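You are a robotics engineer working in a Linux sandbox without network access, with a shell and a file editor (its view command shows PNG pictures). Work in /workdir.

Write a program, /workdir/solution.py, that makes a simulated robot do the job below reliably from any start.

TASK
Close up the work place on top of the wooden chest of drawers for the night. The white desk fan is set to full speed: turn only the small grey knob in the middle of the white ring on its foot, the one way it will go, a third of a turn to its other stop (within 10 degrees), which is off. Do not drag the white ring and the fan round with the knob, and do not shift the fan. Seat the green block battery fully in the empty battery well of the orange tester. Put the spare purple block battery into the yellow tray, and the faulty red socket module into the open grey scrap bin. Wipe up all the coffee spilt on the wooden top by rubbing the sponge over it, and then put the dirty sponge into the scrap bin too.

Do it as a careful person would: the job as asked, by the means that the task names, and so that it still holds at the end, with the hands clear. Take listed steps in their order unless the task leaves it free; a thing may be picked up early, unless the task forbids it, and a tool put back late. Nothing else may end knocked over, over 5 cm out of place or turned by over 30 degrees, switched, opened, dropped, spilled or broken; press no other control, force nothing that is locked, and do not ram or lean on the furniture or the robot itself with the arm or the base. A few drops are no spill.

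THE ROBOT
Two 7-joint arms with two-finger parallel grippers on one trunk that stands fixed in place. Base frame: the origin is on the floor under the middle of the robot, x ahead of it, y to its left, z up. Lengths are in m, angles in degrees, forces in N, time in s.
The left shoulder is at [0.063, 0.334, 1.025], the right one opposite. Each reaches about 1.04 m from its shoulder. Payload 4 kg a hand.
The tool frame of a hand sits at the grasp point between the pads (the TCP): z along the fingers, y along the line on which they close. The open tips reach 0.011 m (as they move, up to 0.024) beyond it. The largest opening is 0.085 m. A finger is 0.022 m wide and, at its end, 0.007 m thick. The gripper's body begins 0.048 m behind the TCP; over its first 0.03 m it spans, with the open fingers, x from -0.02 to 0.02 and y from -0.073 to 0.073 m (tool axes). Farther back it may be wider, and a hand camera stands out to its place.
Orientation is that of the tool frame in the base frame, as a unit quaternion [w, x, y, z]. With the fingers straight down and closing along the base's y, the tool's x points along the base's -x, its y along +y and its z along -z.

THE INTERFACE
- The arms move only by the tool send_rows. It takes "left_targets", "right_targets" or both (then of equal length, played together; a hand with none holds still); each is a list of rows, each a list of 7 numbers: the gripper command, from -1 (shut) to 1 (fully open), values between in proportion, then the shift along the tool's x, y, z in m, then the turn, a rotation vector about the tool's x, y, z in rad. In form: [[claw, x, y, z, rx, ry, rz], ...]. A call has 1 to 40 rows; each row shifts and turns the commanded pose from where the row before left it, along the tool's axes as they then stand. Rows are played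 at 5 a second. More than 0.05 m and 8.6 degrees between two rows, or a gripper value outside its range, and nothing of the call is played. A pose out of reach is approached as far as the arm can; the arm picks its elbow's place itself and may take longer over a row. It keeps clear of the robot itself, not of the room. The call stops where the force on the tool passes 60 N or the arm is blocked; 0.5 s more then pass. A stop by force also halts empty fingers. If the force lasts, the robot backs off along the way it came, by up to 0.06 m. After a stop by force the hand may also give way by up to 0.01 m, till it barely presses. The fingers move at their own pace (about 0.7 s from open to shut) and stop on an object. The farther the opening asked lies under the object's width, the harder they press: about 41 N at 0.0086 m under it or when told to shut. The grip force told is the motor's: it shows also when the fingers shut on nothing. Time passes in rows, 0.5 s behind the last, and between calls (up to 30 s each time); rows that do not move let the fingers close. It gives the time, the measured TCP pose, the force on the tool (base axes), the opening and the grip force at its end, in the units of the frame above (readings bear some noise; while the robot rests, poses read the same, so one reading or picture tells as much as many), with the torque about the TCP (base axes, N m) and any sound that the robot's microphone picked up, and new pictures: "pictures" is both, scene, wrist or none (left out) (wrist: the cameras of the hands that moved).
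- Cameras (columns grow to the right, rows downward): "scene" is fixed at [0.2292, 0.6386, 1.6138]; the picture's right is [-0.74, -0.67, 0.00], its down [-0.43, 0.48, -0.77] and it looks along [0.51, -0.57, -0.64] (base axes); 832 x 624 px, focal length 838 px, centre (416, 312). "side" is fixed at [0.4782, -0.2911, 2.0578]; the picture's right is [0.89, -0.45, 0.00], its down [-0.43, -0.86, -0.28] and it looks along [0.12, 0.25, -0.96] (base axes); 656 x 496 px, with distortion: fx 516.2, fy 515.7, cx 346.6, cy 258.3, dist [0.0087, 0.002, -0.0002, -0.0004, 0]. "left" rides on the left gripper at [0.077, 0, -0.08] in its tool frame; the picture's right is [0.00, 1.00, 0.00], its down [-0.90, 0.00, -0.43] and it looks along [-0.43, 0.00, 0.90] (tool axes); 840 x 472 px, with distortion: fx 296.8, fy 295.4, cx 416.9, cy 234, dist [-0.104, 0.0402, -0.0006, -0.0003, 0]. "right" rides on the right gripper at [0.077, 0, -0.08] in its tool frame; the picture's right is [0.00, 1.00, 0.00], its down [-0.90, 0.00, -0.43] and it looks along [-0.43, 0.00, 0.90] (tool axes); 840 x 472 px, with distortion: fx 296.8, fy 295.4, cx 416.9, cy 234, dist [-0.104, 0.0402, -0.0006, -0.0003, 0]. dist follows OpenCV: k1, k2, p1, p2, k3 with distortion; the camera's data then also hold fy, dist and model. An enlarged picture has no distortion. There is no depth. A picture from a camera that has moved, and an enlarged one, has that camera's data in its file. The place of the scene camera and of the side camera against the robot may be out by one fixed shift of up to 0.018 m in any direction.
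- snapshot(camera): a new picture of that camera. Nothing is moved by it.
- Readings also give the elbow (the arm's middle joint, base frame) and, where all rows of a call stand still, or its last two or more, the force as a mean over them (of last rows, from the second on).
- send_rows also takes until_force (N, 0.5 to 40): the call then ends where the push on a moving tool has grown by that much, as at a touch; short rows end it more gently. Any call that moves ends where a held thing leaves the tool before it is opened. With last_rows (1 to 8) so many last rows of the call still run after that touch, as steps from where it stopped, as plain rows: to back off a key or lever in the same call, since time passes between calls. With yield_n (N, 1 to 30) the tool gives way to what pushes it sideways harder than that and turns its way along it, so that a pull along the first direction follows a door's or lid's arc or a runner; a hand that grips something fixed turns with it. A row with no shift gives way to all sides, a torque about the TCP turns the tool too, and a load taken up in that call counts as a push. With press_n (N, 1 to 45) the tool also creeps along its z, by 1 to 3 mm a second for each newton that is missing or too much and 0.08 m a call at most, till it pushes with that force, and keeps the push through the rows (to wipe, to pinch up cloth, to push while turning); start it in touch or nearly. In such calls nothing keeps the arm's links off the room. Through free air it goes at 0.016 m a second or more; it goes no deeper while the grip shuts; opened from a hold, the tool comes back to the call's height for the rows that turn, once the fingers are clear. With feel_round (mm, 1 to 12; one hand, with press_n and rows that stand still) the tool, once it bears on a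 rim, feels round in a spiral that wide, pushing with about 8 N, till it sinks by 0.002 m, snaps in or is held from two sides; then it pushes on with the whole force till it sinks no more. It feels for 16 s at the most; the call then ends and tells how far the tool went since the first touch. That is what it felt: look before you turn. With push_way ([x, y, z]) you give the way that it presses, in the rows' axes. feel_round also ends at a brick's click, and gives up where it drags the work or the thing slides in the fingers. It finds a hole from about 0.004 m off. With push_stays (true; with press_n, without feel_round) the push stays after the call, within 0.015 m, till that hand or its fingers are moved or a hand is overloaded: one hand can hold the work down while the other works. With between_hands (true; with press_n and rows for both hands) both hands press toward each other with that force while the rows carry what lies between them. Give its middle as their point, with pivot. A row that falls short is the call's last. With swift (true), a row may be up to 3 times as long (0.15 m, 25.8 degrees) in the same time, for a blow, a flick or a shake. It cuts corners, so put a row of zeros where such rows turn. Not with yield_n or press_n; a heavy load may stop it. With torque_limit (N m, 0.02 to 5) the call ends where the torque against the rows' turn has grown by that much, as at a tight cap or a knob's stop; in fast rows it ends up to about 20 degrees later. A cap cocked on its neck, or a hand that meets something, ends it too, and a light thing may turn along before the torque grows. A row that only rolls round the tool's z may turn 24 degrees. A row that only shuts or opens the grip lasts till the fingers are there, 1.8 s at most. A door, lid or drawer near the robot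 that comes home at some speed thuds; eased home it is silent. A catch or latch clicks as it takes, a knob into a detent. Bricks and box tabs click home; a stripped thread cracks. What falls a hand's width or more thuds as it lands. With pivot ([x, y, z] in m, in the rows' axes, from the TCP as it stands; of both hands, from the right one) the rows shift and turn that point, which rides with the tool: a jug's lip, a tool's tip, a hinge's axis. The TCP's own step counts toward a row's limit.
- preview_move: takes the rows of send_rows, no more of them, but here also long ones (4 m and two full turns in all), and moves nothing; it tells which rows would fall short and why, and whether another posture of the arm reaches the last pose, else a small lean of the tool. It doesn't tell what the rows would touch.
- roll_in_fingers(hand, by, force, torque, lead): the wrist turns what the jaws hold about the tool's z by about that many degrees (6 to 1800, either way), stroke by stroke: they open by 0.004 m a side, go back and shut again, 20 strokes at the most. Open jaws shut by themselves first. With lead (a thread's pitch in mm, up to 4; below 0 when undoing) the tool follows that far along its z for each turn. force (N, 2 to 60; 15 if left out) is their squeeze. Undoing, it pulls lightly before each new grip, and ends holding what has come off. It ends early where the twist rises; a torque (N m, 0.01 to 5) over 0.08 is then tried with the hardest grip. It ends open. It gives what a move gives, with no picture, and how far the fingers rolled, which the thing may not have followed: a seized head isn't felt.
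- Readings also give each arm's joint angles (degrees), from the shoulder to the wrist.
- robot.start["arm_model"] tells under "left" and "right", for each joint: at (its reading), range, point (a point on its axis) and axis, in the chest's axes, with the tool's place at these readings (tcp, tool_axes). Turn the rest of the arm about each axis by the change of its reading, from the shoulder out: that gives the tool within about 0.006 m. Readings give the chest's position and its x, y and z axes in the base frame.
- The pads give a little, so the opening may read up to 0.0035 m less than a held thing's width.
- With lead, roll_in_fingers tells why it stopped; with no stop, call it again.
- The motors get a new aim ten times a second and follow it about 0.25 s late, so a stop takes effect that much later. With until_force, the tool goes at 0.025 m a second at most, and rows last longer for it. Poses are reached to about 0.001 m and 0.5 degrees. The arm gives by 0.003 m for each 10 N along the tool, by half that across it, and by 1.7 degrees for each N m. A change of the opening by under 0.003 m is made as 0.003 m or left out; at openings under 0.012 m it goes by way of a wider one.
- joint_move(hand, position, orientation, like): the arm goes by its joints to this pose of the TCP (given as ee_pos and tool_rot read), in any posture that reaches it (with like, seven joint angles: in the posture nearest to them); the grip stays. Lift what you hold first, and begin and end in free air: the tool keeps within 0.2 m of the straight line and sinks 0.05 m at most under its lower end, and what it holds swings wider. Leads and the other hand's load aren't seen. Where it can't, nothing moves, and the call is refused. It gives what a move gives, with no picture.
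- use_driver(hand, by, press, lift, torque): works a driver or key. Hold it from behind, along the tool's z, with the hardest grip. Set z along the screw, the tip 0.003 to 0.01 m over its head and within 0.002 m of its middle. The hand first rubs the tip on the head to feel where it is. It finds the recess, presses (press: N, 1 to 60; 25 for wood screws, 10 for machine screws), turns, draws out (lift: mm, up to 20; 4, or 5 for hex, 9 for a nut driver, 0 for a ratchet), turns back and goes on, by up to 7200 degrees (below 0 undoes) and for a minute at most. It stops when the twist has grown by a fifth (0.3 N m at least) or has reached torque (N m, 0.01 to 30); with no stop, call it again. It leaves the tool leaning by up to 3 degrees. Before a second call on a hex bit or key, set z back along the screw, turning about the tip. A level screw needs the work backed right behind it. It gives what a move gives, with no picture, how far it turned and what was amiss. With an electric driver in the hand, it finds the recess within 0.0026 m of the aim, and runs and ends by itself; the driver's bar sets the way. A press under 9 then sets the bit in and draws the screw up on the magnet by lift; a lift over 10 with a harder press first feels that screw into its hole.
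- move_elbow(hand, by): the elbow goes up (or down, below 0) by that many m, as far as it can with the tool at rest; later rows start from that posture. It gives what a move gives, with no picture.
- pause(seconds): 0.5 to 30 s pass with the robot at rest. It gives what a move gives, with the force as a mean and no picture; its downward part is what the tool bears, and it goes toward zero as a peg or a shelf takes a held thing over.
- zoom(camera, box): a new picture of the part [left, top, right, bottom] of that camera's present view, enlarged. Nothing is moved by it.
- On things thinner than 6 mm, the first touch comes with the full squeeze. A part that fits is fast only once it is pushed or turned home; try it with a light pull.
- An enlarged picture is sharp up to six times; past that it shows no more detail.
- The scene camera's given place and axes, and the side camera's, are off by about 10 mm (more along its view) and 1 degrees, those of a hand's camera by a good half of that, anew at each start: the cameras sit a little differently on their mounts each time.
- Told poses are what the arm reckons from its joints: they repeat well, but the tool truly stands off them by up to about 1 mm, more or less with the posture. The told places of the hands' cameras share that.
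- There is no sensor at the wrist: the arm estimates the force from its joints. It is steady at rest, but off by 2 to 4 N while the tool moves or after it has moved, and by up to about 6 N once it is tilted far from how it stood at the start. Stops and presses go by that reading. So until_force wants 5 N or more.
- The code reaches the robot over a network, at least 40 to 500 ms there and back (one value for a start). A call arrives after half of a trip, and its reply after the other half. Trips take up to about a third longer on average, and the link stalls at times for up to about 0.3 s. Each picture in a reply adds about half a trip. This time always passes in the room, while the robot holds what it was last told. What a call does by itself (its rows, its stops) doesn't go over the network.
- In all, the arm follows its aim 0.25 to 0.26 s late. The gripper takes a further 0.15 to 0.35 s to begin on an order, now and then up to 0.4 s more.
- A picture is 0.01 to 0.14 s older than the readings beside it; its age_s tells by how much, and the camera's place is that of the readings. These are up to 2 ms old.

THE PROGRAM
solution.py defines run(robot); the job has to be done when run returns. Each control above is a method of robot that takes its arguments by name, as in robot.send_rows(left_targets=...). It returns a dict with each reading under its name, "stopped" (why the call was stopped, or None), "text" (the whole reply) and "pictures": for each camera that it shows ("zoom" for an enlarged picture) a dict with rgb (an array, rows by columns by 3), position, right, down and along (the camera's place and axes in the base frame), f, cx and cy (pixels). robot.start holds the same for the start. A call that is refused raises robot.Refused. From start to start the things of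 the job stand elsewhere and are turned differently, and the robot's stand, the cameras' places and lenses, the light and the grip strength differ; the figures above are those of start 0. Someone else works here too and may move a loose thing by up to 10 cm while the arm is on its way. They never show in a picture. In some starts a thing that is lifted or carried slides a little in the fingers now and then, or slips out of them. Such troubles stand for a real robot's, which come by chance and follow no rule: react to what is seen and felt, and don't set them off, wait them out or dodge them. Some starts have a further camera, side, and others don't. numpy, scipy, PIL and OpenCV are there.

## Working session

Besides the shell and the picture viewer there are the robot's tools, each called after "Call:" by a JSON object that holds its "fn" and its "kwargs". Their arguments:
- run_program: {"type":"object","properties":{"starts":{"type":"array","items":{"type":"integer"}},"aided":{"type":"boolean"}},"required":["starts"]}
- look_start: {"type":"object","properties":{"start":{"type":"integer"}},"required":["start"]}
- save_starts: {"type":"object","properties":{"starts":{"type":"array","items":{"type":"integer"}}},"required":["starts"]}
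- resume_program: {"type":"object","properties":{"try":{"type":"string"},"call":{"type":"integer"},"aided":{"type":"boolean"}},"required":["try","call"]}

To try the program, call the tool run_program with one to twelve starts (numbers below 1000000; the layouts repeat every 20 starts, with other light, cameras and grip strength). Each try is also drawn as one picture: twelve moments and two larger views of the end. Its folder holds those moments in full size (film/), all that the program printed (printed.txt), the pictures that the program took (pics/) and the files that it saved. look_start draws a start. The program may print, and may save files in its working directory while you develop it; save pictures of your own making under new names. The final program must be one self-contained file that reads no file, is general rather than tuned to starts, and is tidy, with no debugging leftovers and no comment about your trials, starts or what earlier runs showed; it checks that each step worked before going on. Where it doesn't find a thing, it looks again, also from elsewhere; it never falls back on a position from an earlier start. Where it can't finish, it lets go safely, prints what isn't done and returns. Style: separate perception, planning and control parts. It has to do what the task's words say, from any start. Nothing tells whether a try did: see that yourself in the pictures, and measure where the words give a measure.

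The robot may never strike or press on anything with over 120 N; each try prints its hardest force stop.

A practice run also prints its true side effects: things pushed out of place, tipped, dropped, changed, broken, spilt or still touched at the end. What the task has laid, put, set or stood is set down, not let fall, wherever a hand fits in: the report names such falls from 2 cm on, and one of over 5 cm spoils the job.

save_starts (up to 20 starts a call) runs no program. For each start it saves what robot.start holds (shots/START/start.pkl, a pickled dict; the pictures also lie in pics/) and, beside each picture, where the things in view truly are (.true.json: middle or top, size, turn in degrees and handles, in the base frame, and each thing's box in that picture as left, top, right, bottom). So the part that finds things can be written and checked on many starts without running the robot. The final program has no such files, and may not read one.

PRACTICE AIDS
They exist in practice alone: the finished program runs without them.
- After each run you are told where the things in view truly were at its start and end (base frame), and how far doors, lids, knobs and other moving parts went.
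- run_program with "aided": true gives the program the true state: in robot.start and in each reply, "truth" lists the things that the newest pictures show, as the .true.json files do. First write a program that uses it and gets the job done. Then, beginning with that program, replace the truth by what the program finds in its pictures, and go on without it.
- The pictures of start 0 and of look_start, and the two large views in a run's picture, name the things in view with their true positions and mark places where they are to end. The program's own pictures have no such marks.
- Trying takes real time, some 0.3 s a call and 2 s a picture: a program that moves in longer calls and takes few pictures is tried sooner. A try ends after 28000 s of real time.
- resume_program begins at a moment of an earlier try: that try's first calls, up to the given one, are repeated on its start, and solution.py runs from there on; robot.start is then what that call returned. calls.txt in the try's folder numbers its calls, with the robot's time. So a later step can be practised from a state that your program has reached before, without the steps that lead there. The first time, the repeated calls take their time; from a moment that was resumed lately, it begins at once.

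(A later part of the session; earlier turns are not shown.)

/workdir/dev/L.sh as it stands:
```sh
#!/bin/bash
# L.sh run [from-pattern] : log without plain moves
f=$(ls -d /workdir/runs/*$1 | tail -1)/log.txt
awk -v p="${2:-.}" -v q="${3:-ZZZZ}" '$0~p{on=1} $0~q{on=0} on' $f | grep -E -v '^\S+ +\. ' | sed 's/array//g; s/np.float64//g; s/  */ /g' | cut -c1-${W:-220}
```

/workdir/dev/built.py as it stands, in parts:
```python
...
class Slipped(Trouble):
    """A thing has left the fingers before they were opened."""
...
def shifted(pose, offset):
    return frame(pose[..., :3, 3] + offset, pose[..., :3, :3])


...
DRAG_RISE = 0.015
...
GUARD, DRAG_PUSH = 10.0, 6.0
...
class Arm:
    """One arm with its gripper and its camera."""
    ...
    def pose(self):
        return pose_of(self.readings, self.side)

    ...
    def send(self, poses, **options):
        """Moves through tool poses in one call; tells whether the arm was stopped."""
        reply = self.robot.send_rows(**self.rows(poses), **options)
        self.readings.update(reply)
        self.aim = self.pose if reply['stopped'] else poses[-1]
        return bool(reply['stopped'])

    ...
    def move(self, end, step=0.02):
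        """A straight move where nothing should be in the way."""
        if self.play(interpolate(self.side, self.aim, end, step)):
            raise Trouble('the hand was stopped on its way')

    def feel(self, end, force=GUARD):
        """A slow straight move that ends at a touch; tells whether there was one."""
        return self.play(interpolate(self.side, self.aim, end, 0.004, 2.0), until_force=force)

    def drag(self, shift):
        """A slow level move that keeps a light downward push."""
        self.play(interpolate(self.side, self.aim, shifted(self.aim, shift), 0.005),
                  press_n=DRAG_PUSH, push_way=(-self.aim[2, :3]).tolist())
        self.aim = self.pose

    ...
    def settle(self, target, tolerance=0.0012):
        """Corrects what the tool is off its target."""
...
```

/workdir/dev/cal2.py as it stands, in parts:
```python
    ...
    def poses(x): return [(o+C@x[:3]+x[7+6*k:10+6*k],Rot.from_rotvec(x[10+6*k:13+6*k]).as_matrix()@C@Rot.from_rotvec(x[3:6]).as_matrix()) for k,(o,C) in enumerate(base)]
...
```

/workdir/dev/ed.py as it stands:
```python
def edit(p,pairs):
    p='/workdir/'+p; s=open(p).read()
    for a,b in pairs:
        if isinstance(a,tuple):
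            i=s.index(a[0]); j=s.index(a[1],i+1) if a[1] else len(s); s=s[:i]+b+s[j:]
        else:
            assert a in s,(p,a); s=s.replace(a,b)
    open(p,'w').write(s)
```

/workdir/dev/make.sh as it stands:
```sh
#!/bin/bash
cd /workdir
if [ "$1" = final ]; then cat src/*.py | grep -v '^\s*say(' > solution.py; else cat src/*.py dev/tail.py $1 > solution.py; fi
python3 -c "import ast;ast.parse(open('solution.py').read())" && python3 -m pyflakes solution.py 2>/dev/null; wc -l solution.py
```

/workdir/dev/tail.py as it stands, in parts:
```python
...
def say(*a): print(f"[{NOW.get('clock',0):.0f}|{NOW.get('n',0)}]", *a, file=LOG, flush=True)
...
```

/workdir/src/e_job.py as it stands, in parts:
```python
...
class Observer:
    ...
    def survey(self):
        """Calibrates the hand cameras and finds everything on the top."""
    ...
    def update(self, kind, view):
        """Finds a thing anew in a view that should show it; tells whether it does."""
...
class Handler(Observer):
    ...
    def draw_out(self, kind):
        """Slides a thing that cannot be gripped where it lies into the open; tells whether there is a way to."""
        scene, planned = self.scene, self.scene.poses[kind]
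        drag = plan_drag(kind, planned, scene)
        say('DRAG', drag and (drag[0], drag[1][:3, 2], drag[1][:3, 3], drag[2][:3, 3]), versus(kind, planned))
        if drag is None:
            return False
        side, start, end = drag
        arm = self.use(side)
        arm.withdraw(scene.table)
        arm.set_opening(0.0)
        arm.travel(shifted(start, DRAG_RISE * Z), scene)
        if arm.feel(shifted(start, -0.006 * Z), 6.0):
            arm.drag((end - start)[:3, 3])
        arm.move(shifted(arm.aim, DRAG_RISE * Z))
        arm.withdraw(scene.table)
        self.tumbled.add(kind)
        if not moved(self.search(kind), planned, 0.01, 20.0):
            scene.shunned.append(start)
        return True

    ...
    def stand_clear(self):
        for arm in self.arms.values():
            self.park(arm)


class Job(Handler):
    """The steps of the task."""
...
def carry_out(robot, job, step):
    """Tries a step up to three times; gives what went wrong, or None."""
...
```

```bash
cd /workdir; sed -n '/===== module/,$p' runs/044_start314/log.txt | cut -c1-200 | head -90
```

```text
[293|31] ===== module
[293|32]    in bin red module 0.0
[303|34]    . send r 8 [ 0.491  -0.3996  1.1108] [-20  18 -16  74   5  89   5] [1.2, -0.6, -1.4] 0.0848 0.1 
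[304|35]    . send r 1 [ 0.4899 -0.4002  1.1096] [-20  18 -16  74   5  88   5] [1.0, 0.0, -1.5] 0.0848 0.1 
[307|37]    . send l 10 [0.7839 0.2802 1.0556] [ 6 47  7 37 -6 76  2] [-0.2, 1.5, -0.3] 0.0852 0.1 
[307|38]    in bin red module 0.0
[309|40]    . send l 5 [0.8565 0.1928 1.0469] [16 45 10 52 -3 44 -6] [-0.1, 0.3, -2.7] 0.0852 0.0 
[309|41]    in bin red module 0.0
[312|43]    . send l 7 [0.7735 0.1695 1.0623] [ 15  48  12  33 -10  79 -30] [-0.2, 0.7, -2.0] 0.0852 0.0 
[312|44] search red module 1 False
[314|46]    . send l 8 [0.8624 0.1216 1.0486] [17 49  6 45 -5 47  2] [-0.3, 1.3, -2.6] 0.0852 0.0 
[314|47] search red module 2 ('err', array([-0.7,  0.2,  0.2]), -3.7, 'tilt', 90)
[314|47] plan red module NONE
[314|47] DRAG ('left', array([ 0.8238,  0.2672, -0.5   ]), array([0.9479, 0.1259, 0.8832]), array([0.9129, 0.0653, 0.8832])) ('err', array([-0.7,  0.2,  0.2]), -3.7, 'tilt', 90)
[318|48]    . send l 1 [0.8624 0.1217 1.0485] [17 49  6 45 -5 47  2] [-0.3, 1.4, -2.6] 0.0 25.0 
[321|50]    . send l 9 [0.9475 0.1255 0.8972] [34 74 36 39 20 30  2] [-1.7, 0.0, -1.2] 0.0 24.1 
[322|51]    . send l 6 [0.9485 0.1261 0.8808] [35 75 38 40 20 29  0] [-3.4, -0.9, 3.1] 0.0 25.1 
[323|52]    . send l 1 [0.9477 0.1265 0.8918] [34 74 37 40 20 30  1] [-0.2, -0.1, -1.9] 0.0 24.5 
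[325|53]    . send l 4 [0.8938 0.1085 0.925 ] [43 66 41 55 22 26 -3] [-1.9, -1.0, -2.2] 0.0 25.3 
[328|55]    . send l 11 [0.8624 0.2028 1.0813] [  4  46 -11  44   7  50  71] [-1.7, -0.3, -2.1] 0.0 25.0 
[329|56]    . send l 1 [0.8609 0.2021 1.0803] [  4  46 -11  45   7  50  71] [-0.6, 1.6, -1.5] 0.0 24.6 
[329|57] search red module 1 False
[332|59]    . send l 4 [0.9182 0.139  1.0013] [10 61 -9 28  9 51 68] [-1.9, -0.6, -2.3] 0.0 25.3 
[334|60]    . send l 1 [0.9194 0.1398 0.9999] [11 61 -8 28  9 51 67] [-1.1, 0.8, -1.1] 0.0 25.2 
[334|61] search red module 2 False
[336|63]    . send l 7 [0.7409 0.2017 1.0801] [  3  28 -11  78   8  35  66] [-0.4, 0.1, -0.6] 0.0 24.5 
[336|64] search red module 3 False
[339|66]    . send l 5 [0.7738 0.0839 1.0793] [  8  38 -18  62   8  42  74] [-0.8, 0.7, -0.7] 0.0 24.8 
[340|67]    . send l 1 [0.7743 0.0852 1.0819] [  7  38 -18  62   8  43  75] [0.3, 1.1, -1.0] 0.0 25.0 
[340|68] search red module 4 ('err', array([ 2.1,  4.7, -1.3]), 0.8, 'tilt', 90)
[340|68] plan red module NONE
[340|68] DRAG ('left', array([ 0.8223,  0.2717, -0.5   ]), array([0.9508, 0.1303, 0.8802]), array([0.9158, 0.0697, 0.8802])) ('err', array([ 2.1,  4.7, -1.3]), 0.8, 'tilt', 90)
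[342|69]    . send l 1 [0.7742 0.085  1.0816] [  7  38 -18  62   8  43  75] [0.2, 1.1, -1.0] 0.0 25.4 
[346|71]    . send l 11 [0.9506 0.1295 0.8948] [34 74 38 38 17 31  4] [-1.9, 0.6, -1.4] 0.0 25.1 
[348|72]    . send l 6 [0.9508 0.1294 0.8814] [34 76 39 38 17 30  2] [-1.9, 0.3, -0.6] 0.0 25.2 STOP stopped in row 6 (left hand): the force on the tool changed by as much as was asked; the commanded 
[351|73]    . send l 14 [0.9186 0.0711 0.8813] [41 76 42 40 18 33 -4] [0.6, 2.2, 5.8] 0.0 24.5 
[352|74]    . send l 1 [0.9163 0.0683 0.887 ] [41 75 41 40 17 34 -2] [-1.8, 0.3, -1.9] 0.0 25.9 
[353|75]    . send l 3 [0.8674 0.0532 0.9169] [49 68 44 54 19 30 -5] [-2.0, -0.4, -3.3] 0.0 25.0 
[357|77]    . send l 9 [0.8646 0.2043 1.0717] [  4  47 -11  44   7  50  71] [0.1, 0.3, -0.4] 0.0 24.6 
[358|78]    . send l 1 [0.8637 0.2077 1.0817] [  4  46 -11  44   7  51  71] [-1.3, -0.2, -3.2] 0.0 24.9 
[358|79] search red module 1 ('err', array([-0. , -1.7,  0.2]), -2.3, 'tilt', 90)
[361|81]    . send l 6 [0.7023 0.1215 1.0577] [18 26 -1 85  4 30 30] [-0.1, 1.3, -1.8] 0.0 24.8 
[362|82]    . send l 1 [0.7038 0.1195 1.0579] [18 26 -1 84  4 30 30] [-1.6, 1.5, 0.1] 0.0 24.4 
[362|83] search red module 2 ('err', array([ 0.3, -1.6,  0.2]), -0.6, 'tilt', 90)
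[362|83] plan red module IntoBin left w19 p90 sk0 L38 c66 f33 at [0.966 0.273 0.913]
[365|85]    . send l 7 [0.8546 0.0949 0.9193] [21 52  8 65 -9 18  2] [-0.4, 0.8, -2.6] 0.0388 0.1 
[366|86]    . send l 1 [0.8553 0.0971 0.9181] [21 52  8 66 -9 17  3] [-1.0, -0.4, -2.0] 0.0388 0.0 
[366|87]    relocate red module 1.7 (array([ 1.1, -0.7,  0. ]), array([-0. ,  0. , -0.5]))
[366|87] seen red module ('err', array([ 1.4, -2.3,  0.2]), -1.1, 'tilt', 90)
[368|88]    . send l 3 [0.8836 0.0907 0.8903] [ 20  58   7  59 -10  18   3] [-2.5, 0.8, -2.4] 0.0388 0.1 
[368|89]    relocate red module 1.6 (array([ 0.7, -0.4,  0. ]), array([-0. , -0. ,  0.2]))
[368|89] seen red module ('err', array([ 2.2, -2.7,  0.2]), -0.9, 'tilt', 90)
[370|90]    . send l 8 [0.9045 0.0842 0.8695] [ 20  63   7  52 -10  20   3] [-0.8, 1.3, -2.5] 0.0388 0.0 
[370|91]    relocate red module 1.1 (array([-3.2,  1. ,  0. ]), array([ 0. ,  0. , -0.1]))
[370|91] seen red module ('err', array([-1. , -1.7,  0.2]), -1.0, 'tilt', 90)
[372|92]    . send l 1 [0.9053 0.0843 0.869 ] [ 20  63   7  52 -10  20   3] [-0.6, 1.6, -0.7] 0.0188 22.8 
[373|93]    . send l 3 [0.9052 0.084  0.8811] [ 20  62   8  52 -10  22   3] [0.1, 1.1, -3.6] 0.0188 23.1 
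[375|94]    . send l 3 [0.8844 0.0898 0.9027] [20 57  7 58 -9 21  3] [-0.7, 1.4, -2.0] 0.0188 22.6 
[376|96]    . send l 34 [0.884  0.0905 1.0303] [ 21  51  11  46 -10  38   2] [-0.6, 0.2, -1.7] 0.0108 0.0 STOP stopped in row 5 (left hand): the held thing left the tool; the commanded pose is now the
[377|97]    . send l 1 [0.884  0.0905 1.0303] [ 21  51  11  46 -10  38   2] [0.0, 0.5, -1.1] 0.0108 0.1 
[377|98] SLIP red module {'centre': [0.856, 0.117, 0.849], 'yaw': -17.0, 'tilt': 0, 'foot_top_z': [0.84, 0.859]}
[379|99]    . send l 1 [0.884  0.0905 1.0303] [ 21  51  11  46 -10  38   2] [0.0, 0.6, -1.1] 0.03 0.1 
[379|100]    in bin red module 0.0
[382|102]    . send l 6 [0.8207 0.2773 1.0472] [ 10  38  11  66 -11  37   6] [-0.8, 0.2, -2.9] 0.03 0.1 
[382|103]    in bin red module 0.0
[384|105]    . send l 5 [0.8415 0.3421 0.9758] [  0  60  10  25 -12  76   8] [-0.4, 0.7, -1.6] 0.03 0.1 
[384|106]    in bin red module 0.0
[388|108]    . send l 17 [0.8365 0.1457 1.0813] [11 43 -4 50  1 47 73] [-1.2, 1.3, -1.8] 0.03 0.1 
[388|109] search red module 1 ('err', array([-0.6,  1. ,  0.7]), 0.2, 'tilt', 0)
[393|111]    . send l 18 [0.7286 0.1683 1.0624] [ 21  40  19  50 -15  72 -26] [-0.9, 1.8, -0.3] 0.03 0.1 
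[393|112] search red module 2 ('err', array([-0.5,  0.3,  0.7]), 0.2, 'tilt', 0)
[393|112] plan red module IntoBin left w22 p30 sk0 L39 c70 f34 at [0.961 0.26  0.915]
[397|114]    . send l 8 [0.8006 0.1337 0.9314] [ 18  48   8  61 -12  41   9] [-0.5, 1.0, -1.0] 0.042 0.1 
[397|115]    relocate red module 0.3 (array([ 0. , -0.7,  0. ]), array([0. , 0. , 0.3]))
[397|115] seen red module ('err', array([-0.5, -0.4,  0.7]), 0.5, 'tilt', 0)
[399|116]    . send l 3 [0.8201 0.1271 0.8974] [ 18  53   8  58 -12  40   9] [-1.0, 1.4, -1.5] 0.042 0.1 
[399|117]    relocate red module 0.2 (array([-0. ,  0.2,  0. ]), array([0. , 0. , 0.1]))
[399|117] seen red module ('err', array([-0.5, -0.2,  0.7]), 0.6, 'tilt', 0)
[401|118]    . send l 8 [0.8339 0.123  0.8707] [ 18  57   8  54 -12  39   8] [-1.5, 1.6, -0.8] 0.042 0.1 
[401|119]    relocate red module 0.2 (array([-0.3, -0.1,  0. ]), array([ 0. ,  0. , -0.1]))
[401|119] seen red module ('err', array([-0.8, -0.3,  0.7]), 0.5, 'tilt', 0)
[404|120]    . send l 1 [0.834  0.123  0.8714] [ 18  57   8  54 -12  39   8] [-1.1, 1.7, -1.2] 0.022 30.5 
[405|121]    . send l 3 [0.8345 0.123  0.884 ] [ 18  56   8  54 -12  41   8] [0.1, 0.7, -2.2] 0.022 30.9 
[406|122]    . send l 4 [0.8198 0.1274 0.9084] [ 18  53   8  57 -11  41   8] [0.3, 0.8, -2.7] 0.022 30.8 
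[414|124]    . send l 37 [0.9178 0.264  1.0551] [   4   61   26   18  -38   67 -149] [-0.7, 0.9, -1.5] 0.022 30.7 
[414|125]    relocate scrap bin 0.7 (array([2.3, 1.3, 0. ]), array([0. , 0. , 0.2]))
[414|125] seen scrap bin ('err', array([-1.2, -0.2,  0.7]), -0.7, 'tilt', 0)
[416|127]    . send l 2 [0.9295 0.2605 1.0387] [   3   65   26   12  -38   68 -151] [-1.4, 0.0, -1.8] 0.022 30.5 
[423|128]    . send l 32 [0.9609 0.2598 0.9159] [   3   73   24   15  -39   57 -147] [-1.7, 0.2, -1.0] 0.022 31.2 
[423|129] release True (array([0.3, 0.3, 0.7]), array([ 0.2,  0. , -0.2])) fall 34 {'centre': [0.974, 0.257, 0.886], 'yaw': 140.0, 'tilt': 73, 'foot_top_z': [0.861, 0.911]}
```

```bash
cd /workdir/dev; python3 - <<'E'
from ed import edit
edit('src/e_job.py',[
("""        if arm.feel(shifted(start, -0.006 * Z), 6.0):
            arm.drag((end - start)[:3, 3])
        arm.move(shifted(arm.aim, DRAG_RISE * Z))
""","""        if arm.feel(shifted(start, -0.012 * Z), DRAG_PUSH):
            arm.drag((end - start)[:3, 3])
        arm.settle(shifted(arm.pose, DRAG_RISE * Z), 0.003)
""")])
E
cat > x_drop.py <<'E'

_play = Arm.play; DROPPED = set(); RNG = {}
def _dropping(self, poses, **options):
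    rng = RNG.setdefault(0, np.random.default_rng(int(abs(self.robot.start['pictures']['left']['f']) * 1000)))
    if self.load and self.load not in DROPPED and not options and len(poses) > 4 and self.aim[2, 3] > 0.885 and rng.random() < 0.7:
        kind = self.load; DROPPED.add(kind); k = min(int(rng.integers(0, len(poses) - 2)), 36)
        rows = self.rows(poses[:k + 3]); key = self.side + '_targets'
        for r in rows[key][k:]: r[0] = min(r[0] + 0.5, 1.0)
        self.readings.update(self.robot.send_rows(**rows)); self.aim = poses[:k + 3][-1]
        self.load = None; self.send([self.aim]); say('DROP', kind.name, self.pose[:3, 3])
        raise Slipped('test')
    return _play(self, poses, **options)
Arm.play = _dropping
def _run(robot):
    job = Job(robot); job.survey()
    for step in (job.seat_battery, job.store_spare, job.scrap_module, job.wipe_up_coffee, job.scrap_sponge):
        say('=====', step.__name__); fault = carry_out(robot, job, step)
        if fault:
            print('Not done', step.__name__, repr(fault)); carry_out(robot, job, job.regroup); carry_out(robot, job, job.free_hands)
    job.stand_clear()
E
cd ..; dev/make.sh dev/x_drop.py
```

```text
2679 solution.py
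```

Call:
{"fn": "run_program", "kwargs": {"starts": [120,121,122,123,126,127,130,134], "aided": true}}

```text
start 120: the program ran to its end; ended at 406 s after 296 calls; force stops 0; side effects: red module was dropped, not set down; socket module was let fall 18 cm into its place; picture: runs/045_start120/film.png
truly, at the start (base frame, m): desk fan speed dial middle [0.697, -0.413, 0.887], turned to 120.0 degrees (shut 0.0, open 120.0); block battery middle [0.578, -0.325, 0.848], turned 152.0 degrees; battery well top [0.681, -0.115, 0.86], turned 180.0 degrees; block battery middle [0.761, -0.236, 0.848], turned 14.0 degrees; parts tray middle [0.84, -0.07, 0.848], turned -90.0 degrees; socket module middle [0.596, 0.055, 0.849], turned -31.0 degrees; scrap bin middle [0.868, 0.187, 0.902], turned -162.0 degrees; sponge middle [0.671, 0.314, 0.856]; desk fan vanes middle [0.725, -0.42, 1.105], turned to 47469.7 degrees (shut 0.0, open 180.0); tester switch middle [0.624, -0.074, 0.881], slid to 0.0 (shut 0.0, open 0.016); continuity tester middle [0.65, -0.09, 0.861], turned 180.0 degrees
truly, at the end (base frame, m): desk fan speed dial middle [0.697, -0.413, 0.887], turned to 120.0 degrees (shut 0.0, open 120.0); block battery middle [0.676, -0.115, 0.868], turned 180.0 degrees; battery well top [0.676, -0.116, 0.86], turned 179.0 degrees; block battery middle [0.822, -0.078, 0.855], turned 89.0 degrees; parts tray middle [0.834, -0.07, 0.848], turned -93.0 degrees; socket module middle [0.896, 0.125, 0.853], turned -17.0 degrees; scrap bin middle [0.868, 0.187, 0.902], turned -162.0 degrees; sponge middle [0.879, 0.195, 0.86]; desk fan vanes middle [0.725, -0.42, 1.105], turned to 1751527.8 degrees (shut 0.0, open 180.0); kitchen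 scale tare button middle [0.584, 0.415, 0.859], slid to -0.0 (shut 0.0, open 0.002); desk fan middle [0.765, -0.431, 1.039], turned -105.0 degrees; kitchen scale middle [0.67, 0.47, 0.849], turned -90.0 degrees; tester switch middle [0.62, -0.074, 0.881], slid to 0.0 (shut 0.0, open 0.016); continuity tester middle [0.646, -0.09, 0.861], turned 179.0 degrees
truly, parts that move: desk fan speed dial turns from 0 (shut) to 120 (open) degrees: 120 at the start, 120 to 120 on the way, 120 at the end; desk fan vanes turns from 0 (shut) to 180 (open) degrees: 47469.7 at the start, 47469.7 to 1.75153e+06 on the way, 1.75153e+06 at the end; tester switch slides from 0 (shut) to 16 (open) mm: 0 at the start, 0 to 0 on the way, 0 at the end; kitchen scale tare button slides from 0 (shut) to 2 (open) mm: -0 at the start, -0 to -0 on the way, -0 at the end; top left drawer unit drawer slides from 0 (shut) to 353 (open) mm: 0 at the start, 0 to 0 on the way, 0 at the end; silver terminal screw turns from 0 (shut) to 720 (open) degrees: 0 at the start, 0 to 0 on the way, 0 at the end; brass terminal screw turns from 0 (shut) to 720 (open) degrees: 0 at the start, 0 to 0 on the way, 0 at the end; top right drawer unit drawer slides from 0 (shut) to 353 (open) mm: 0 at the start, 0 to 0 on the way, 0 at the end

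start 121: the program ran to its end; ended at 454 s after 300 calls; force stops 0; side effects: red module was dropped, not set down; socket module was let fall 16 cm into its place; picture: runs/045_start121/film.png
truly, at the start (base frame, m): desk fan speed dial middle [0.697, -0.463, 0.887], turned to 120.0 degrees (shut 0.0, open 120.0); block battery middle [0.622, -0.218, 0.848], turned -5.0 degrees; battery well top [0.681, -0.165, 0.86], turned 180.0 degrees; block battery middle [0.68, -0.055, 0.848], turned 89.0 degrees; parts tray middle [0.84, -0.12, 0.848], turned -90.0 degrees; socket module middle [0.597, -0.026, 0.849], turned 168.0 degrees; scrap bin middle [0.865, 0.096, 0.902], turned 105.0 degrees; sponge middle [0.599, 0.192, 0.856]; tester switch middle [0.624, -0.124, 0.881], slid to 0.0 (shut 0.0, open 0.016)
truly, at the end (base frame, m): desk fan speed dial middle [0.697, -0.463, 0.887], turned to 120.0 degrees (shut 0.0, open 120.0); block battery middle [0.677, -0.166, 0.868], turned 179.0 degrees; battery well top [0.678, -0.166, 0.86], turned 179.0 degrees; block battery middle [0.83, -0.155, 0.855], turned -3.0 degrees; parts tray middle [0.84, -0.124, 0.848], turned -90.0 degrees; socket module middle [0.898, 0.14, 0.854], turned 156.0 degrees; scrap bin middle [0.865, 0.096, 0.902], turned 105.0 degrees; sponge middle [0.883, 0.099, 0.869]; desk fan vanes middle [0.724, -0.471, 1.105], turned to 1981142.2 degrees (shut 0.0, open 180.0); kitchen scale tare button middle [0.584, 0.365, 0.859], slid to -0.0 (shut 0.0, open 0.002); kitchen scale middle [0.67, 0.42, 0.849], turned -90.0 degrees; desk fan middle [0.764, -0.482, 1.039], turned -105.0 degrees; tester switch middle [0.622, -0.124, 0.881], slid to 0.0 (shut 0.0,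 open 0.016); continuity tester middle [0.647, -0.141, 0.861], turned 179.0 degrees; parts bin middle [0.7, 0.78, 1.16], turned -90.0 degrees
truly, parts that move: desk fan speed dial turns from 0 (shut) to 120 (open) degrees: 120 at the start, 120 to 120 on the way, 120 at the end; tester switch slides from 0 (shut) to 16 (open) mm: 0 at the start, 0 to 0 on the way, 0 at the end; desk fan vanes turns from 0 (shut) to 180 (open) degrees: 107850 at the start, 107850 to 1.98114e+06 on the way, 1.98114e+06 at the end; kitchen scale tare button slides from 0 (shut) to 2 (open) mm: -0 at the start, -0 to -0 on the way, -0 at the end; top left drawer unit drawer slides from 0 (shut) to 353 (open) mm: 0 at the start, 0 to 0 on the way, 0 at the end; brass terminal screw turns from 0 (shut) to 720 (open) degrees: 0 at the start, 0 to 0 on the way, -0 at the end; silver terminal screw turns from 0 (shut) to 720 (open) degrees: 0 at the start, 0 to 0 on the way, -0 at the end; top right drawer unit drawer slides from 0 (shut) to 353 (open) mm: 0 at the start, 0 to 0 on the way, 0 at the end

start 122: the program ran to its end; ended at 740 s after 463 calls; force stops 0; side effects: red module was dropped, not set down; socket module was let fall 18 cm into its place; picture: runs/045_start122/film.png
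truly, at the start (base frame, m): desk fan speed dial middle [0.747, -0.413, 0.887], turned to 120.0 degrees (shut 0.0, open 120.0); block battery middle [0.617, -0.373, 0.848], turned -159.0 degrees; battery well top [0.731, -0.115, 0.86], turned 180.0 degrees; block battery middle [0.778, -0.237, 0.848], turned -23.0 degrees; parts tray middle [0.89, -0.07, 0.848], turned -90.0 degrees; socket module middle [0.612, 0.055, 0.849], turned -114.0 degrees; scrap bin middle [0.916, 0.137, 0.902], turned 4.0 degrees; sponge middle [0.629, 0.271, 0.856]
truly, at the end (base frame, m): desk fan speed dial middle [0.747, -0.413, 0.887], turned to 120.0 degrees (shut 0.0, open 120.0); block battery middle [0.727, -0.116, 0.868], turned -180.0 degrees; battery well top [0.728, -0.116, 0.86], turned 179.0 degrees; block battery middle [0.905, -0.097, 0.85], turned 92.0 degrees; parts tray middle [0.89, -0.07, 0.848], turned -90.0 degrees; socket module middle [0.906, 0.103, 0.855], turned -70.0 degrees; scrap bin middle [0.916, 0.137, 0.902], turned 4.0 degrees; sponge middle [0.649, 0.097, 0.856]; desk fan vanes middle [0.775, -0.42, 1.105], turned to 3185072.5 degrees (shut 0.0, open 180.0); kitchen scale tare button middle [0.634, 0.415, 0.859], slid to -0.0 (shut 0.0, open 0.002); kitchen scale middle [0.72, 0.47, 0.849], turned -90.0 degrees; desk fan middle [0.815, -0.431, 1.039], turned -105.0 degrees; tester switch middle [0.672, -0.074, 0.881], slid to 0.0 (shut 0.0, open 0.016)
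truly, parts that move: desk fan speed dial turns from 0 (shut) to 120 (open) degrees: 120 at the start, 120 to 120 on the way, 120 at the end; desk fan vanes turns from 0 (shut) to 180 (open) degrees: 108693 at the start, 108693 to 3.18507e+06 on the way, 3.18507e+06 at the end; tester switch slides from 0 (shut) to 16 (open) mm: 0 at the start, 0 to 0 on the way, 0 at the end; kitchen scale tare button slides from 0 (shut) to 2 (open) mm: -0 at the start, -0 to -0 on the way, -0 at the end; top left drawer unit drawer slides from 0 (shut) to 353 (open) mm: 0 at the start, 0 to 0 on the way, 0 at the end; silver terminal screw turns from 0 (shut) to 720 (open) degrees: 0 at the start, 0 to 0 on the way, 0 at the end; brass terminal screw turns from 0 (shut) to 720 (open) degrees: 0 at the start, 0 to 0 on the way, 0 at the end; top right drawer unit drawer slides from 0 (shut) to 353 (open) mm: 0 at the start, 0 to 0 on the way, 0 at the end
Not done scrap_sponge Trouble('the scrap bin was not found')

start 123: the program ran to its end; ended at 545 s after 386 calls; force stops 0; side effects: none; picture: runs/045_start123/film.png
truly, at the start (base frame, m): desk fan speed dial middle [0.697, -0.413, 0.887], turned to 120.0 degrees (shut 0.0, open 120.0); block battery middle [0.581, -0.347, 0.848], turned 107.0 degrees; battery well top [0.681, -0.115, 0.86], turned 180.0 degrees; block battery middle [0.735, -0.219, 0.848], turned -91.0 degrees; parts tray middle [0.84, -0.07, 0.848], turned -90.0 degrees; socket module middle [0.795, -0.21, 0.849], turned -90.0 degrees; scrap bin middle [0.917, 0.126, 0.902], turned 179.0 degrees; sponge middle [0.685, 0.247, 0.856]; tester switch middle [0.624, -0.074, 0.881], slid to 0.0 (shut 0.0, open 0.016);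 continuity tester middle [0.65, -0.09, 0.861], turned 180.0 degrees
truly, at the end (base frame, m): desk fan speed dial middle [0.697, -0.413, 0.887], turned to 120.0 degrees (shut 0.0, open 120.0); block battery middle [0.677, -0.116, 0.868], turned 180.0 degrees; battery well top [0.678, -0.116, 0.86], turned 179.0 degrees; block battery middle [0.828, -0.068, 0.85], turned -45.0 degrees; parts tray middle [0.839, -0.07, 0.848], turned -90.0 degrees; socket module middle [0.962, 0.114, 0.855], turned -11.0 degrees; scrap bin middle [0.917, 0.126, 0.902], turned 179.0 degrees; sponge middle [0.918, 0.129, 0.891]; desk fan vanes middle [0.724, -0.421, 1.105], turned to 2364350.5 degrees (shut 0.0, open 180.0); kitchen scale tare button middle [0.584, 0.415, 0.859], slid to -0.0 (shut 0.0, open 0.002); desk fan middle [0.765, -0.432, 1.039], turned -105.0 degrees; kitchen scale middle [0.67, 0.47, 0.849], turned -90.0 degrees; tester switch middle [0.622, -0.074, 0.881], slid to 0.0 (shut 0.0, open 0.016); continuity tester middle [0.647, -0.091, 0.861], turned 179.0 degrees
truly, parts that move: desk fan speed dial turns from 0 (shut) to 120 (open) degrees: 120 at the start, 120 to 120 on the way, 120 at the end; tester switch slides from 0 (shut) to 16 (open) mm: 0 at the start, 0 to 0 on the way, 0 at the end; desk fan vanes turns from 0 (shut) to 180 (open) degrees: 107724 at the start, 107724 to 2.36435e+06 on the way, 2.36435e+06 at the end; kitchen scale tare button slides from 0 (shut) to 2 (open) mm: -0 at the start, -0 to -0 on the way, -0 at the end; top left drawer unit drawer slides from 0 (shut) to 353 (open) mm: 0 at the start, 0 to 0 on the way, 0 at the end; top right drawer unit drawer slides from 0 (shut) to 353 (open) mm: 0 at the start, 0 to 0 on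 the way, 0 at the end; brass terminal screw turns from 0 (shut) to 720 (open) degrees: 0 at the start, 0 to 0 on the way, 0 at the end; silver terminal screw turns from 0 (shut) to 720 (open) degrees: 0 at the start, 0 to 0 on the way, 0 at the end

start 126: the program ran to its end; ended at 592 s after 497 calls; force stops 0; side effects: red module was dropped, not set down; socket module was let fall 6 cm into its place; picture: runs/045_start126/film.png
truly, at the start (base frame, m): desk fan speed dial middle [0.747, -0.413, 0.887], turned to 120.0 degrees (shut 0.0, open 120.0); block battery middle [0.615, -0.35, 0.848], turned 5.0 degrees; battery well top [0.731, -0.115, 0.86], turned 180.0 degrees; block battery middle [0.609, -0.237, 0.848], turned -55.0 degrees; parts tray middle [0.89, -0.07, 0.848], turned -90.0 degrees; socket module middle [0.758, -0.201, 0.849], turned 77.0 degrees; scrap bin middle [0.956, 0.163, 0.902], turned 177.0 degrees; sponge middle [0.664, 0.292, 0.856]
truly, at the end (base frame, m): desk fan speed dial middle [0.747, -0.413, 0.887], turned to 120.0 degrees (shut 0.0, open 120.0); block battery middle [0.713, -0.117, 0.868], turned 175.0 degrees; battery well top [0.713, -0.118, 0.86], turned 175.0 degrees; block battery middle [0.897, -0.099, 0.85], turned -154.0 degrees; parts tray middle [0.89, -0.07, 0.848], turned -90.0 degrees; socket module middle [0.636, 0.035, 0.85], turned -158.0 degrees; scrap bin middle [0.956, 0.163, 0.902], turned 177.0 degrees; sponge middle [0.962, 0.187, 0.891]; desk fan vanes middle [0.774, -0.421, 1.105], turned to 2560952.5 degrees (shut 0.0, open 180.0); kitchen scale tare button middle [0.634, 0.415, 0.859], slid to -0.0 (shut 0.0, open 0.002); kitchen scale middle [0.72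, 0.47, 0.849], turned -90.0 degrees; desk fan middle [0.815, -0.432, 1.039], turned -105.0 degrees; tester switch middle [0.66, -0.072, 0.881], slid to 0.0 (shut 0.0, open 0.016); continuity tester middle [0.684, -0.09, 0.861], turned 175.0 degrees
truly, parts that move: desk fan speed dial turns from 0 (shut) to 120 (open) degrees: 120 at the start, 120 to 120 on the way, 120 at the end; desk fan vanes turns from 0 (shut) to 180 (open) degrees: 107471 at the start, 107471 to 2.56095e+06 on the way, 2.56095e+06 at the end; tester switch slides from 0 (shut) to 16 (open) mm: 0 at the start, 0 to 0 on the way, 0 at the end; kitchen scale tare button slides from 0 (shut) to 2 (open) mm: -0 at the start, -0 to -0 on the way, -0 at the end; top left drawer unit drawer slides from 0 (shut) to 353 (open) mm: 0 at the start, 0 to 0 on the way, 0 at the end; top right drawer unit drawer slides from 0 (shut) to 353 (open) mm: 0 at the start, 0 to 0 on the way, 0 at the end; silver terminal screw turns from 0 (shut) to 720 (open) degrees: 0 at the start, 0 to 0 on the way, 0 at the end; brass terminal screw turns from 0 (shut) to 720 (open) degrees: 0 at the start, 0 to 0 on the way, 0 at the end
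Not done scrap_module Trouble('the red module was not found')

start 127: the program ran to its end; ended at 369 s after 262 calls; force stops 0; side effects: socket module was let fall 2 cm into its place; picture: runs/045_start127/film.png
truly, at the start (base frame, m): desk fan speed dial middle [0.697, -0.413, 0.887], turned to 120.0 degrees (shut 0.0, open 120.0); block battery middle [0.727, -0.006, 0.848], turned 6.0 degrees; battery well top [0.681, -0.115, 0.86], turned 180.0 degrees; block battery middle [0.799, -0.232, 0.848], turned -121.0 degrees; parts tray middle [0.84, -0.07, 0.848], turned -90.0 degrees; socket module middle [0.658, -0.004, 0.849], turned 32.0 degrees; scrap bin middle [0.903, 0.165, 0.902], turned -170.0 degrees; sponge middle [0.629, 0.306, 0.856]; tester switch middle [0.624, -0.074, 0.881], slid to 0.0 (shut 0.0, open 0.016); desk fan vanes middle [0.724, -0.421, 1.105], turned to 48565.7 degrees (shut 0.0, open 180.0); continuity tester middle [0.65, -0.09, 0.861], turned 180.0 degrees; kitchen scale tare button middle [0.584, 0.415, 0.859], slid to -0.0 (shut 0.0, open 0.002)
truly, at the end (base frame, m): desk fan speed dial middle [0.697, -0.413, 0.887], turned to 120.0 degrees (shut 0.0, open 120.0); block battery middle [0.678, -0.115, 0.868], turned 179.0 degrees; battery well top [0.679, -0.116, 0.86], turned 179.0 degrees; block battery middle [0.819, -0.082, 0.85], turned -74.0 degrees; parts tray middle [0.838, -0.07, 0.848], turned -90.0 degrees; socket module middle [0.92, 0.13, 0.853], turned 34.0 degrees; scrap bin middle [0.903, 0.165, 0.902], turned -170.0 degrees; sponge middle [0.919, 0.18, 0.868]; desk fan vanes middle [0.724, -0.421, 1.105], turned to 1600411.2 degrees (shut 0.0, open 180.0); kitchen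 scale tare button middle [0.584, 0.415, 0.859], slid to -0.0 (shut 0.0, open 0.002); desk fan middle [0.765, -0.432, 1.039], turned -105.0 degrees; kitchen scale middle [0.67, 0.47, 0.849], turned -90.0 degrees; tester switch middle [0.622, -0.074, 0.881], slid to 0.0 (shut 0.0, open 0.016); continuity tester middle [0.648, -0.091, 0.861], turned 179.0 degrees
truly, parts that move: desk fan speed dial turns from 0 (shut) to 120 (open) degrees: 120 at the start, 120 to 120 on the way, 120 at the end; tester switch slides from 0 (shut) to 16 (open) mm: 0 at the start, 0 to 0 on the way, 0 at the end; desk fan vanes turns from 0 (shut) to 180 (open) degrees: 48565.7 at the start, 48565.7 to 1.60041e+06 on the way, 1.60041e+06 at the end; kitchen scale tare button slides from 0 (shut) to 2 (open) mm: -0 at the start, -0 to -0 on the way, -0 at the end; top left drawer unit drawer slides from 0 (shut) to 353 (open) mm: 0 at the start, 0 to 0 on the way, 0 at the end; brass terminal screw turns from 0 (shut) to 720 (open) degrees: 0 at the start, 0 to 0 on the way, -0 at the end; silver terminal screw turns from 0 (shut) to 720 (open) degrees: 0 at the start, 0 to 0 on the way, -0 at the end; top right drawer unit drawer slides from 0 (shut) to 353 (open) mm: 0 at the start, 0 to 0 on the way, 0 at the end

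start 130: the program ran to its end; ended at 569 s after 328 calls; force stops 0; side effects: red module was dropped, not set down; socket module was let fall 17 cm into its place; picture: runs/045_start130/film.png
truly, at the start (base frame, m): desk fan speed dial middle [0.747, -0.413, 0.887], turned to 120.0 degrees (shut 0.0, open 120.0); block battery middle [0.633, 0.011, 0.848], turned 98.0 degrees; battery well top [0.731, -0.115, 0.86], turned 180.0 degrees; block battery middle [0.616, -0.376, 0.848], turned -53.0 degrees; parts tray middle [0.89, -0.07, 0.848], turned -90.0 degrees; socket module middle [0.812, 0.146, 0.849], turned -151.0 degrees; scrap bin middle [0.93, 0.21, 0.902], turned -180.0 degrees; sponge middle [0.643, 0.263, 0.856]
truly, at the end (base frame, m): desk fan speed dial middle [0.747, -0.413, 0.887], turned to 120.0 degrees (shut 0.0, open 120.0); block battery middle [0.729, -0.116, 0.868], turned 179.0 degrees; battery well top [0.73, -0.115, 0.86], turned 180.0 degrees; block battery middle [0.918, -0.059, 0.85], turned 89.0 degrees; parts tray middle [0.894, -0.069, 0.848], turned -92.0 degrees; socket module middle [0.906, 0.125, 0.855], turned -95.0 degrees; scrap bin middle [0.93, 0.21, 0.902], turned 180.0 degrees; sponge middle [0.951, 0.206, 0.86]; desk fan vanes middle [0.775, -0.42, 1.105], turned to 2464856.5 degrees (shut 0.0, open 180.0); kitchen scale tare button middle [0.634, 0.415, 0.859], slid to -0.0 (shut 0.0, open 0.002); kitchen scale middle [0.72, 0.47, 0.849], turned -90.0 degrees; desk fan middle [0.815, -0.431, 1.039], turned -105.0 degrees; tester switch middle [0.673, -0.074, 0.881], slid to 0.0 (shut 0.0, open 0.016)
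truly, parts that move: desk fan speed dial turns from 0 (shut) to 120 (open) degrees: 120 at the start, 120 to 120 on the way, 120 at the end; desk fan vanes turns from 0 (shut) to 180 (open) degrees: 110462 at the start, 110462 to 2.46486e+06 on the way, 2.46486e+06 at the end; tester switch slides from 0 (shut) to 16 (open) mm: 0 at the start, 0 to 0 on the way, 0 at the end; kitchen scale tare button slides from 0 (shut) to 2 (open) mm: -0 at the start, -0 to -0 on the way, -0 at the end; top left drawer unit drawer slides from 0 (shut) to 353 (open) mm: 0 at the start, 0 to 0 on the way, 0 at the end; top right drawer unit drawer slides from 0 (shut) to 353 (open) mm: 0 at the start, 0 to 0 on the way, 0 at the end; brass terminal screw turns from 0 (shut) to 720 (open) degrees: 0 at the start, 0 to 0 on the way, 0 at the end; silver terminal screw turns from 0 (shut) to 720 (open) degrees: 0 at the start, 0 to 0 on the way, 0 at the end

start 134: the program ran to its end; ended at 402 s after 303 calls; force stops 0; side effects: none; picture: runs/045_start134/film.png
truly, at the start (base frame, m): desk fan speed dial middle [0.747, -0.413, 0.887], turned to 120.0 degrees (shut 0.0, open 120.0); block battery middle [0.621, -0.286, 0.848], turned -155.0 degrees; battery well top [0.731, -0.115, 0.86], turned 180.0 degrees; block battery middle [0.734, -0.225, 0.848], turned -4.0 degrees; parts tray middle [0.89, -0.07, 0.848], turned -90.0 degrees; socket module middle [0.704, 0.026, 0.849], turned 118.0 degrees; scrap bin middle [0.95, 0.277, 0.902], turned -11.0 degrees; sponge middle [0.665, 0.315, 0.856]
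truly, at the end (base frame, m): desk fan speed dial middle [0.747, -0.413, 0.887], turned to 120.0 degrees (shut 0.0, open 120.0); block battery middle [0.727, -0.114, 0.868], turned -180.0 degrees; battery well top [0.727, -0.116, 0.86], turned 179.0 degrees; block battery middle [0.877, -0.038, 0.85], turned -37.0 degrees; parts tray middle [0.89, -0.069, 0.848], turned -90.0 degrees; socket module middle [0.976, 0.297, 0.853], turned -3.0 degrees; scrap bin middle [0.95, 0.277, 0.902], turned -11.0 degrees; sponge middle [0.961, 0.247, 0.897]; desk fan vanes middle [0.774, -0.421, 1.105], turned to 1764925.8 degrees (shut 0.0, open 180.0); kitchen scale tare button middle [0.634, 0.415, 0.859], slid to -0.0 (shut 0.0, open 0.002); kitchen scale middle [0.72, 0.47, 0.849], turned -90.0 degrees; desk fan middle [0.815, -0.432, 1.039], turned -105.0 degrees; tester switch middle [0.671, -0.074, 0.881], slid to 0.0 (shut 0.0, open 0.016)
truly, parts that move: desk fan speed dial turns from 0 (shut) to 120 (open) degrees: 120 at the start, 120 to 120 on the way, 120 at the end; desk fan vanes turns from 0 (shut) to 180 (open) degrees: 108398 at the start, 108398 to 1.76493e+06 on the way, 1.76493e+06 at the end; tester switch slides from 0 (shut) to 16 (open) mm: 0 at the start, 0 to 0 on the way, 0 at the end; kitchen scale tare button slides from 0 (shut) to 2 (open) mm: -0 at the start, -0 to -0 on the way, -0 at the end; top left drawer unit drawer slides from 0 (shut) to 353 (open) mm: 0 at the start, 0 to 0 on the way, 0 at the end; brass terminal screw turns from 0 (shut) to 720 (open) degrees: 0 at the start, 0 to 0 on the way, 0 at the end; silver terminal screw turns from 0 (shut) to 720 (open) degrees: 0 at the start, 0 to 0 on the way, 0 at the end; top right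 drawer unit drawer slides from 0 (shut) to 353 (open) mm: 0 at the start, 0 to 0 on the way, 0 at the end
```

```bash
cd /workdir; W=150 dev/L.sh 045_start122 | sed -n '/===== scrap_sponge/,$p' | head -50; echo; W=150 dev/L.sh 045_start126 | sed -n '/===== scrap_module/,/===== wipe/p' | grep -v relocate | head -60
```

```text
[415|255] ===== scrap_sponge
[415|255] plan on OntoTable left w60 p0 sk0 L0 c66 f0 at [0.649 0.097 0.869]
[427|263] release True (([0.7, 0.2, 2.2]), ([-0. , -0.2, 0. ])) fall 0 {'centre': [0.65, 0.099, 0.856], 'top_z': 0.872}
[433|268] rides 2618 7.08 1.29 1.01
[436|272] rides 2999 6.31 0.95 1.02
[438|274] after {'centre': [0.65, 0.099, 0.856], 'top_z': 0.872}
[438|274] plan sponge IntoBin left w60 p0 sk0 L40 c48 f29 at [0.937 0.141 0.918]
[449|278] relocate sponge 0.4 (([2.2, 2.3, 0. ]), ([ 0., 0., -0.]))
[449|278] seen sponge ('err', ([1.2, 0.3, 0.2]), 0.3, 'tilt', None)
[452|280] relocate sponge 0.3 (([0.4, 0.1, 0. ]), ([0. , 0. , 0.1]))
[452|280] seen sponge ('err', ([1.5, 0.3, 0.2]), 0.4, 'tilt', None)
[455|282] relocate sponge 0.3 (([-0.1, -0.3, 0. ]), ([ 0. , 0. , -0.3]))
[455|282] seen sponge ('err', ([1.4, 0. , 0.2]), 0.1, 'tilt', None)
[473|291] relocate scrap bin inf (([-0.1, 1.5, 0. ]), ([ 0. , 0. , -2.5]))
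[473|291] seen scrap bin False
[483|295] search scrap bin 1 ('err', ([0.3, 2.5, 0.7]), -0.2, 'tilt', 0)
[490|300] search scrap bin 2 ('err', ([0.4, 0. , 0.7]), 0.2, 'tilt', 0)
[493|303] search scrap bin 3 ('err', ([ 0.3, -0.9, 0.7]), 0.1, 'tilt', 0)
[498|307] search scrap bin 4 ('err', ([-0.2, -0.7, 0.7]), -0.2, 'tilt', 0)
[504|311] search scrap bin 5 ('err', ([ 0. , -1.4, 0.7]), -0.4, 'tilt', 0)
[508|314] search scrap bin 6 ('err', ([-0. , -1.4, 0.7]), -0.5, 'tilt', 0)
[514|317] search scrap bin 7 ('err', ([-0. , -1.4, 0.7]), -0.5, 'tilt', 0)
[518|320] search scrap bin 8 ('err', ([ 0.1, -1.3, 0.7]), -0.3, 'tilt', 0)
[522|323] search scrap bin 9 ('err', ([ 0.6, -0.8, 0.7]), -0.3, 'tilt', 0)
[526|326] search scrap bin 10 ('err', ([ 0.4, -0.9, 0.7]), -0.2, 'tilt', 0)
[531|330] search scrap bin 11 ('err', ([ 0.4, -0.9, 0.7]), -0.2, 'tilt', 0)
[535|333] search scrap bin 12 ('err', ([ 0.4, -0.9, 0.7]), -0.2, 'tilt', 0)
[543|337] search scrap bin 13 ('err', ([ 0.8, -0.4, 0.7]), -0.2, 'tilt', 0)
[547|340] search scrap bin 14 ('err', ([ 0.6, -0.6, 0.7]), -0.2, 'tilt', 0)
[547|340] TROUBLE the scrap bin was not found
[547|340] plan on IntoBin left w60 p0 sk0 L41 c48 f31 at [0.935 0.154 0.919]
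[558|344] relocate scrap bin inf (([11.9, 23.6, 0. ]), ([ 0. , 0. , -5.5]))
[558|344] seen scrap bin False
[566|348] search scrap bin 1 ('err', ([1.8, 3. , 0.7]), -1.2, 'tilt', 0)
[571|351] search scrap bin 2 ('err', ([ 0.8, -0.9, 0.7]), 0.2, 'tilt', 0)
[574|354] search scrap bin 3 ('err', ([ 0.3, -1.4, 0.7]), 0.2, 'tilt', 0)
[578|357] search scrap bin 4 ('err', ([-0.1, -1.2, 0.7]), -0.2, 'tilt', 0)
[584|361] search scrap bin 5 ('err', ([ 0.3, -0.8, 0.7]), -0.3, 'tilt', 0)
[590|365] search scrap bin 6 ('err', ([ 0.2, -0.9, 0.7]), -0.4, 'tilt', 0)
[596|368] search scrap bin 7 ('err', ([ 0.2, -0.9, 0.7]), -0.4, 'tilt', 0)
[601|371] search scrap bin 8 ('err', ([ 0.1, -0.9, 0.7]), -0.3, 'tilt', 0)
[605|374] search scrap bin 9 ('err', ([ 0.6, -0.5, 0.7]), -0.3, 'tilt', 0)
[610|378] search scrap bin 10 ('err', ([ 0.4, -0.7, 0.7]), -0.3, 'tilt', 0)
[614|381] search scrap bin 11 ('err', ([ 0.5, -0.5, 0.7]), -0.2, 'tilt', 0)
[618|384] search scrap bin 12 ('err', ([ 0.5, -0.5, 0.7]), -0.2, 'tilt', 0)
[626|388] search scrap bin 13 ('err', ([ 0.5, -0.5, 0.7]), -0.2, 'tilt', 0)
[630|391] search scrap bin 14 ('err', ([ 0.4, -0.7, 0.7]), -0.2, 'tilt', 0)
[630|391] TROUBLE the scrap bin was not found
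[630|391] plan on IntoBin left w60 p0 sk0 L41 c48 f31 at [0.935 0.154 0.919]
[641|395] relocate scrap bin inf (([11.9, 24.1, 0. ]), ([ 0. , 0. , -5.3]))

[208|166] ===== scrap_module
[208|166] plan red module OntoTable right w45 p15 sk0 L15 c103 f0 at [0.68 0.026 0.872]
[212|170] seen red module ('err', ([ 0.2, -0.1, 0.5]), 0.1, 'tilt', 0)
[214|172] seen red module ('err', ([-0.5, -0.6, 0.5]), 0.8, 'tilt', 0)
[216|174] seen red module ('err', ([-0.4, 0.1, 0.5]), 0.6, 'tilt', 0)
[227|184] release True (([0.3, 0.1, 0.1]), ([-0.3, 0.1, -0.2])) fall 0 {'centre': [0.686, 0.027, 0.85], 'yaw': 100.0, 'tilt': 0, 'foot_top_z': [0.84, 
[230|187] after {'centre': [0.686, 0.027, 0.849], 'yaw': 100.0, 'tilt': 0, 'foot_top_z': [0.84, 0.859]}
[230|187] plan red module IntoBin left w22 p30 sk0 L37 c73 f36 at [0.949 0.181 0.918]
[240|193] seen red module ('err', ([-0.6, -2.9, 0.5]), 0.8, 'tilt', 0)
[241|195] seen red module ('err', ([ 0. , -3.1, 0.5]), 0.1, 'tilt', 0)
[244|197] seen red module ('err', ([ 0.1, -4.4, 0.5]), -0.4, 'tilt', 0)
[251|203] DROP red module [0.6787 0.0603 0.9693]
[251|204] SLIP red module {'centre': [0.652, 0.034, 0.85], 'yaw': 154.0, 'tilt': 180, 'foot_top_z': [0.84, 0.859]}
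[256|211] search red module 1 False
[260|214] search red module 2 False
[264|220] search red module 3 False
[266|223] search red module 4 False
[268|226] search red module 5 False
[271|229] search red module 6 False
[274|232] search red module 7 False
[278|235] search red module 8 False
[284|241] search red module 9 False
[292|248] search red module 10 False
[296|253] search red module 11 False
[301|256] search red module 12 False
[301|256] TROUBLE the red module was not found
[305|260] search red module 1 False
[308|263] search red module 2 False
[312|268] search red module 3 False
[314|271] search red module 4 False
[316|274] search red module 5 False
[321|279] search red module 6 False
[324|282] search red module 7 False
[328|286] search red module 8 False
[333|290] search red module 9 False
[340|296] search red module 10 False
[344|301] search red module 11 False
[350|305] search red module 12 False
[350|305] TROUBLE the red module was not found
[354|309] search red module 1 False
[357|312] search red module 2 False
[361|316] search red module 3 False
[363|319] search red module 4 False
[366|322] search red module 5 False
[368|325] search red module 6 False
[371|328] search red module 7 False
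[375|331] search red module 8 False
[379|334] search red module 9 False
[386|340] search red module 10 False
[390|345] search red module 11 False
[396|349] search red module 12 False
[396|349] TROUBLE the red module was not found
[396|349] ===== wipe_up_coffee
```

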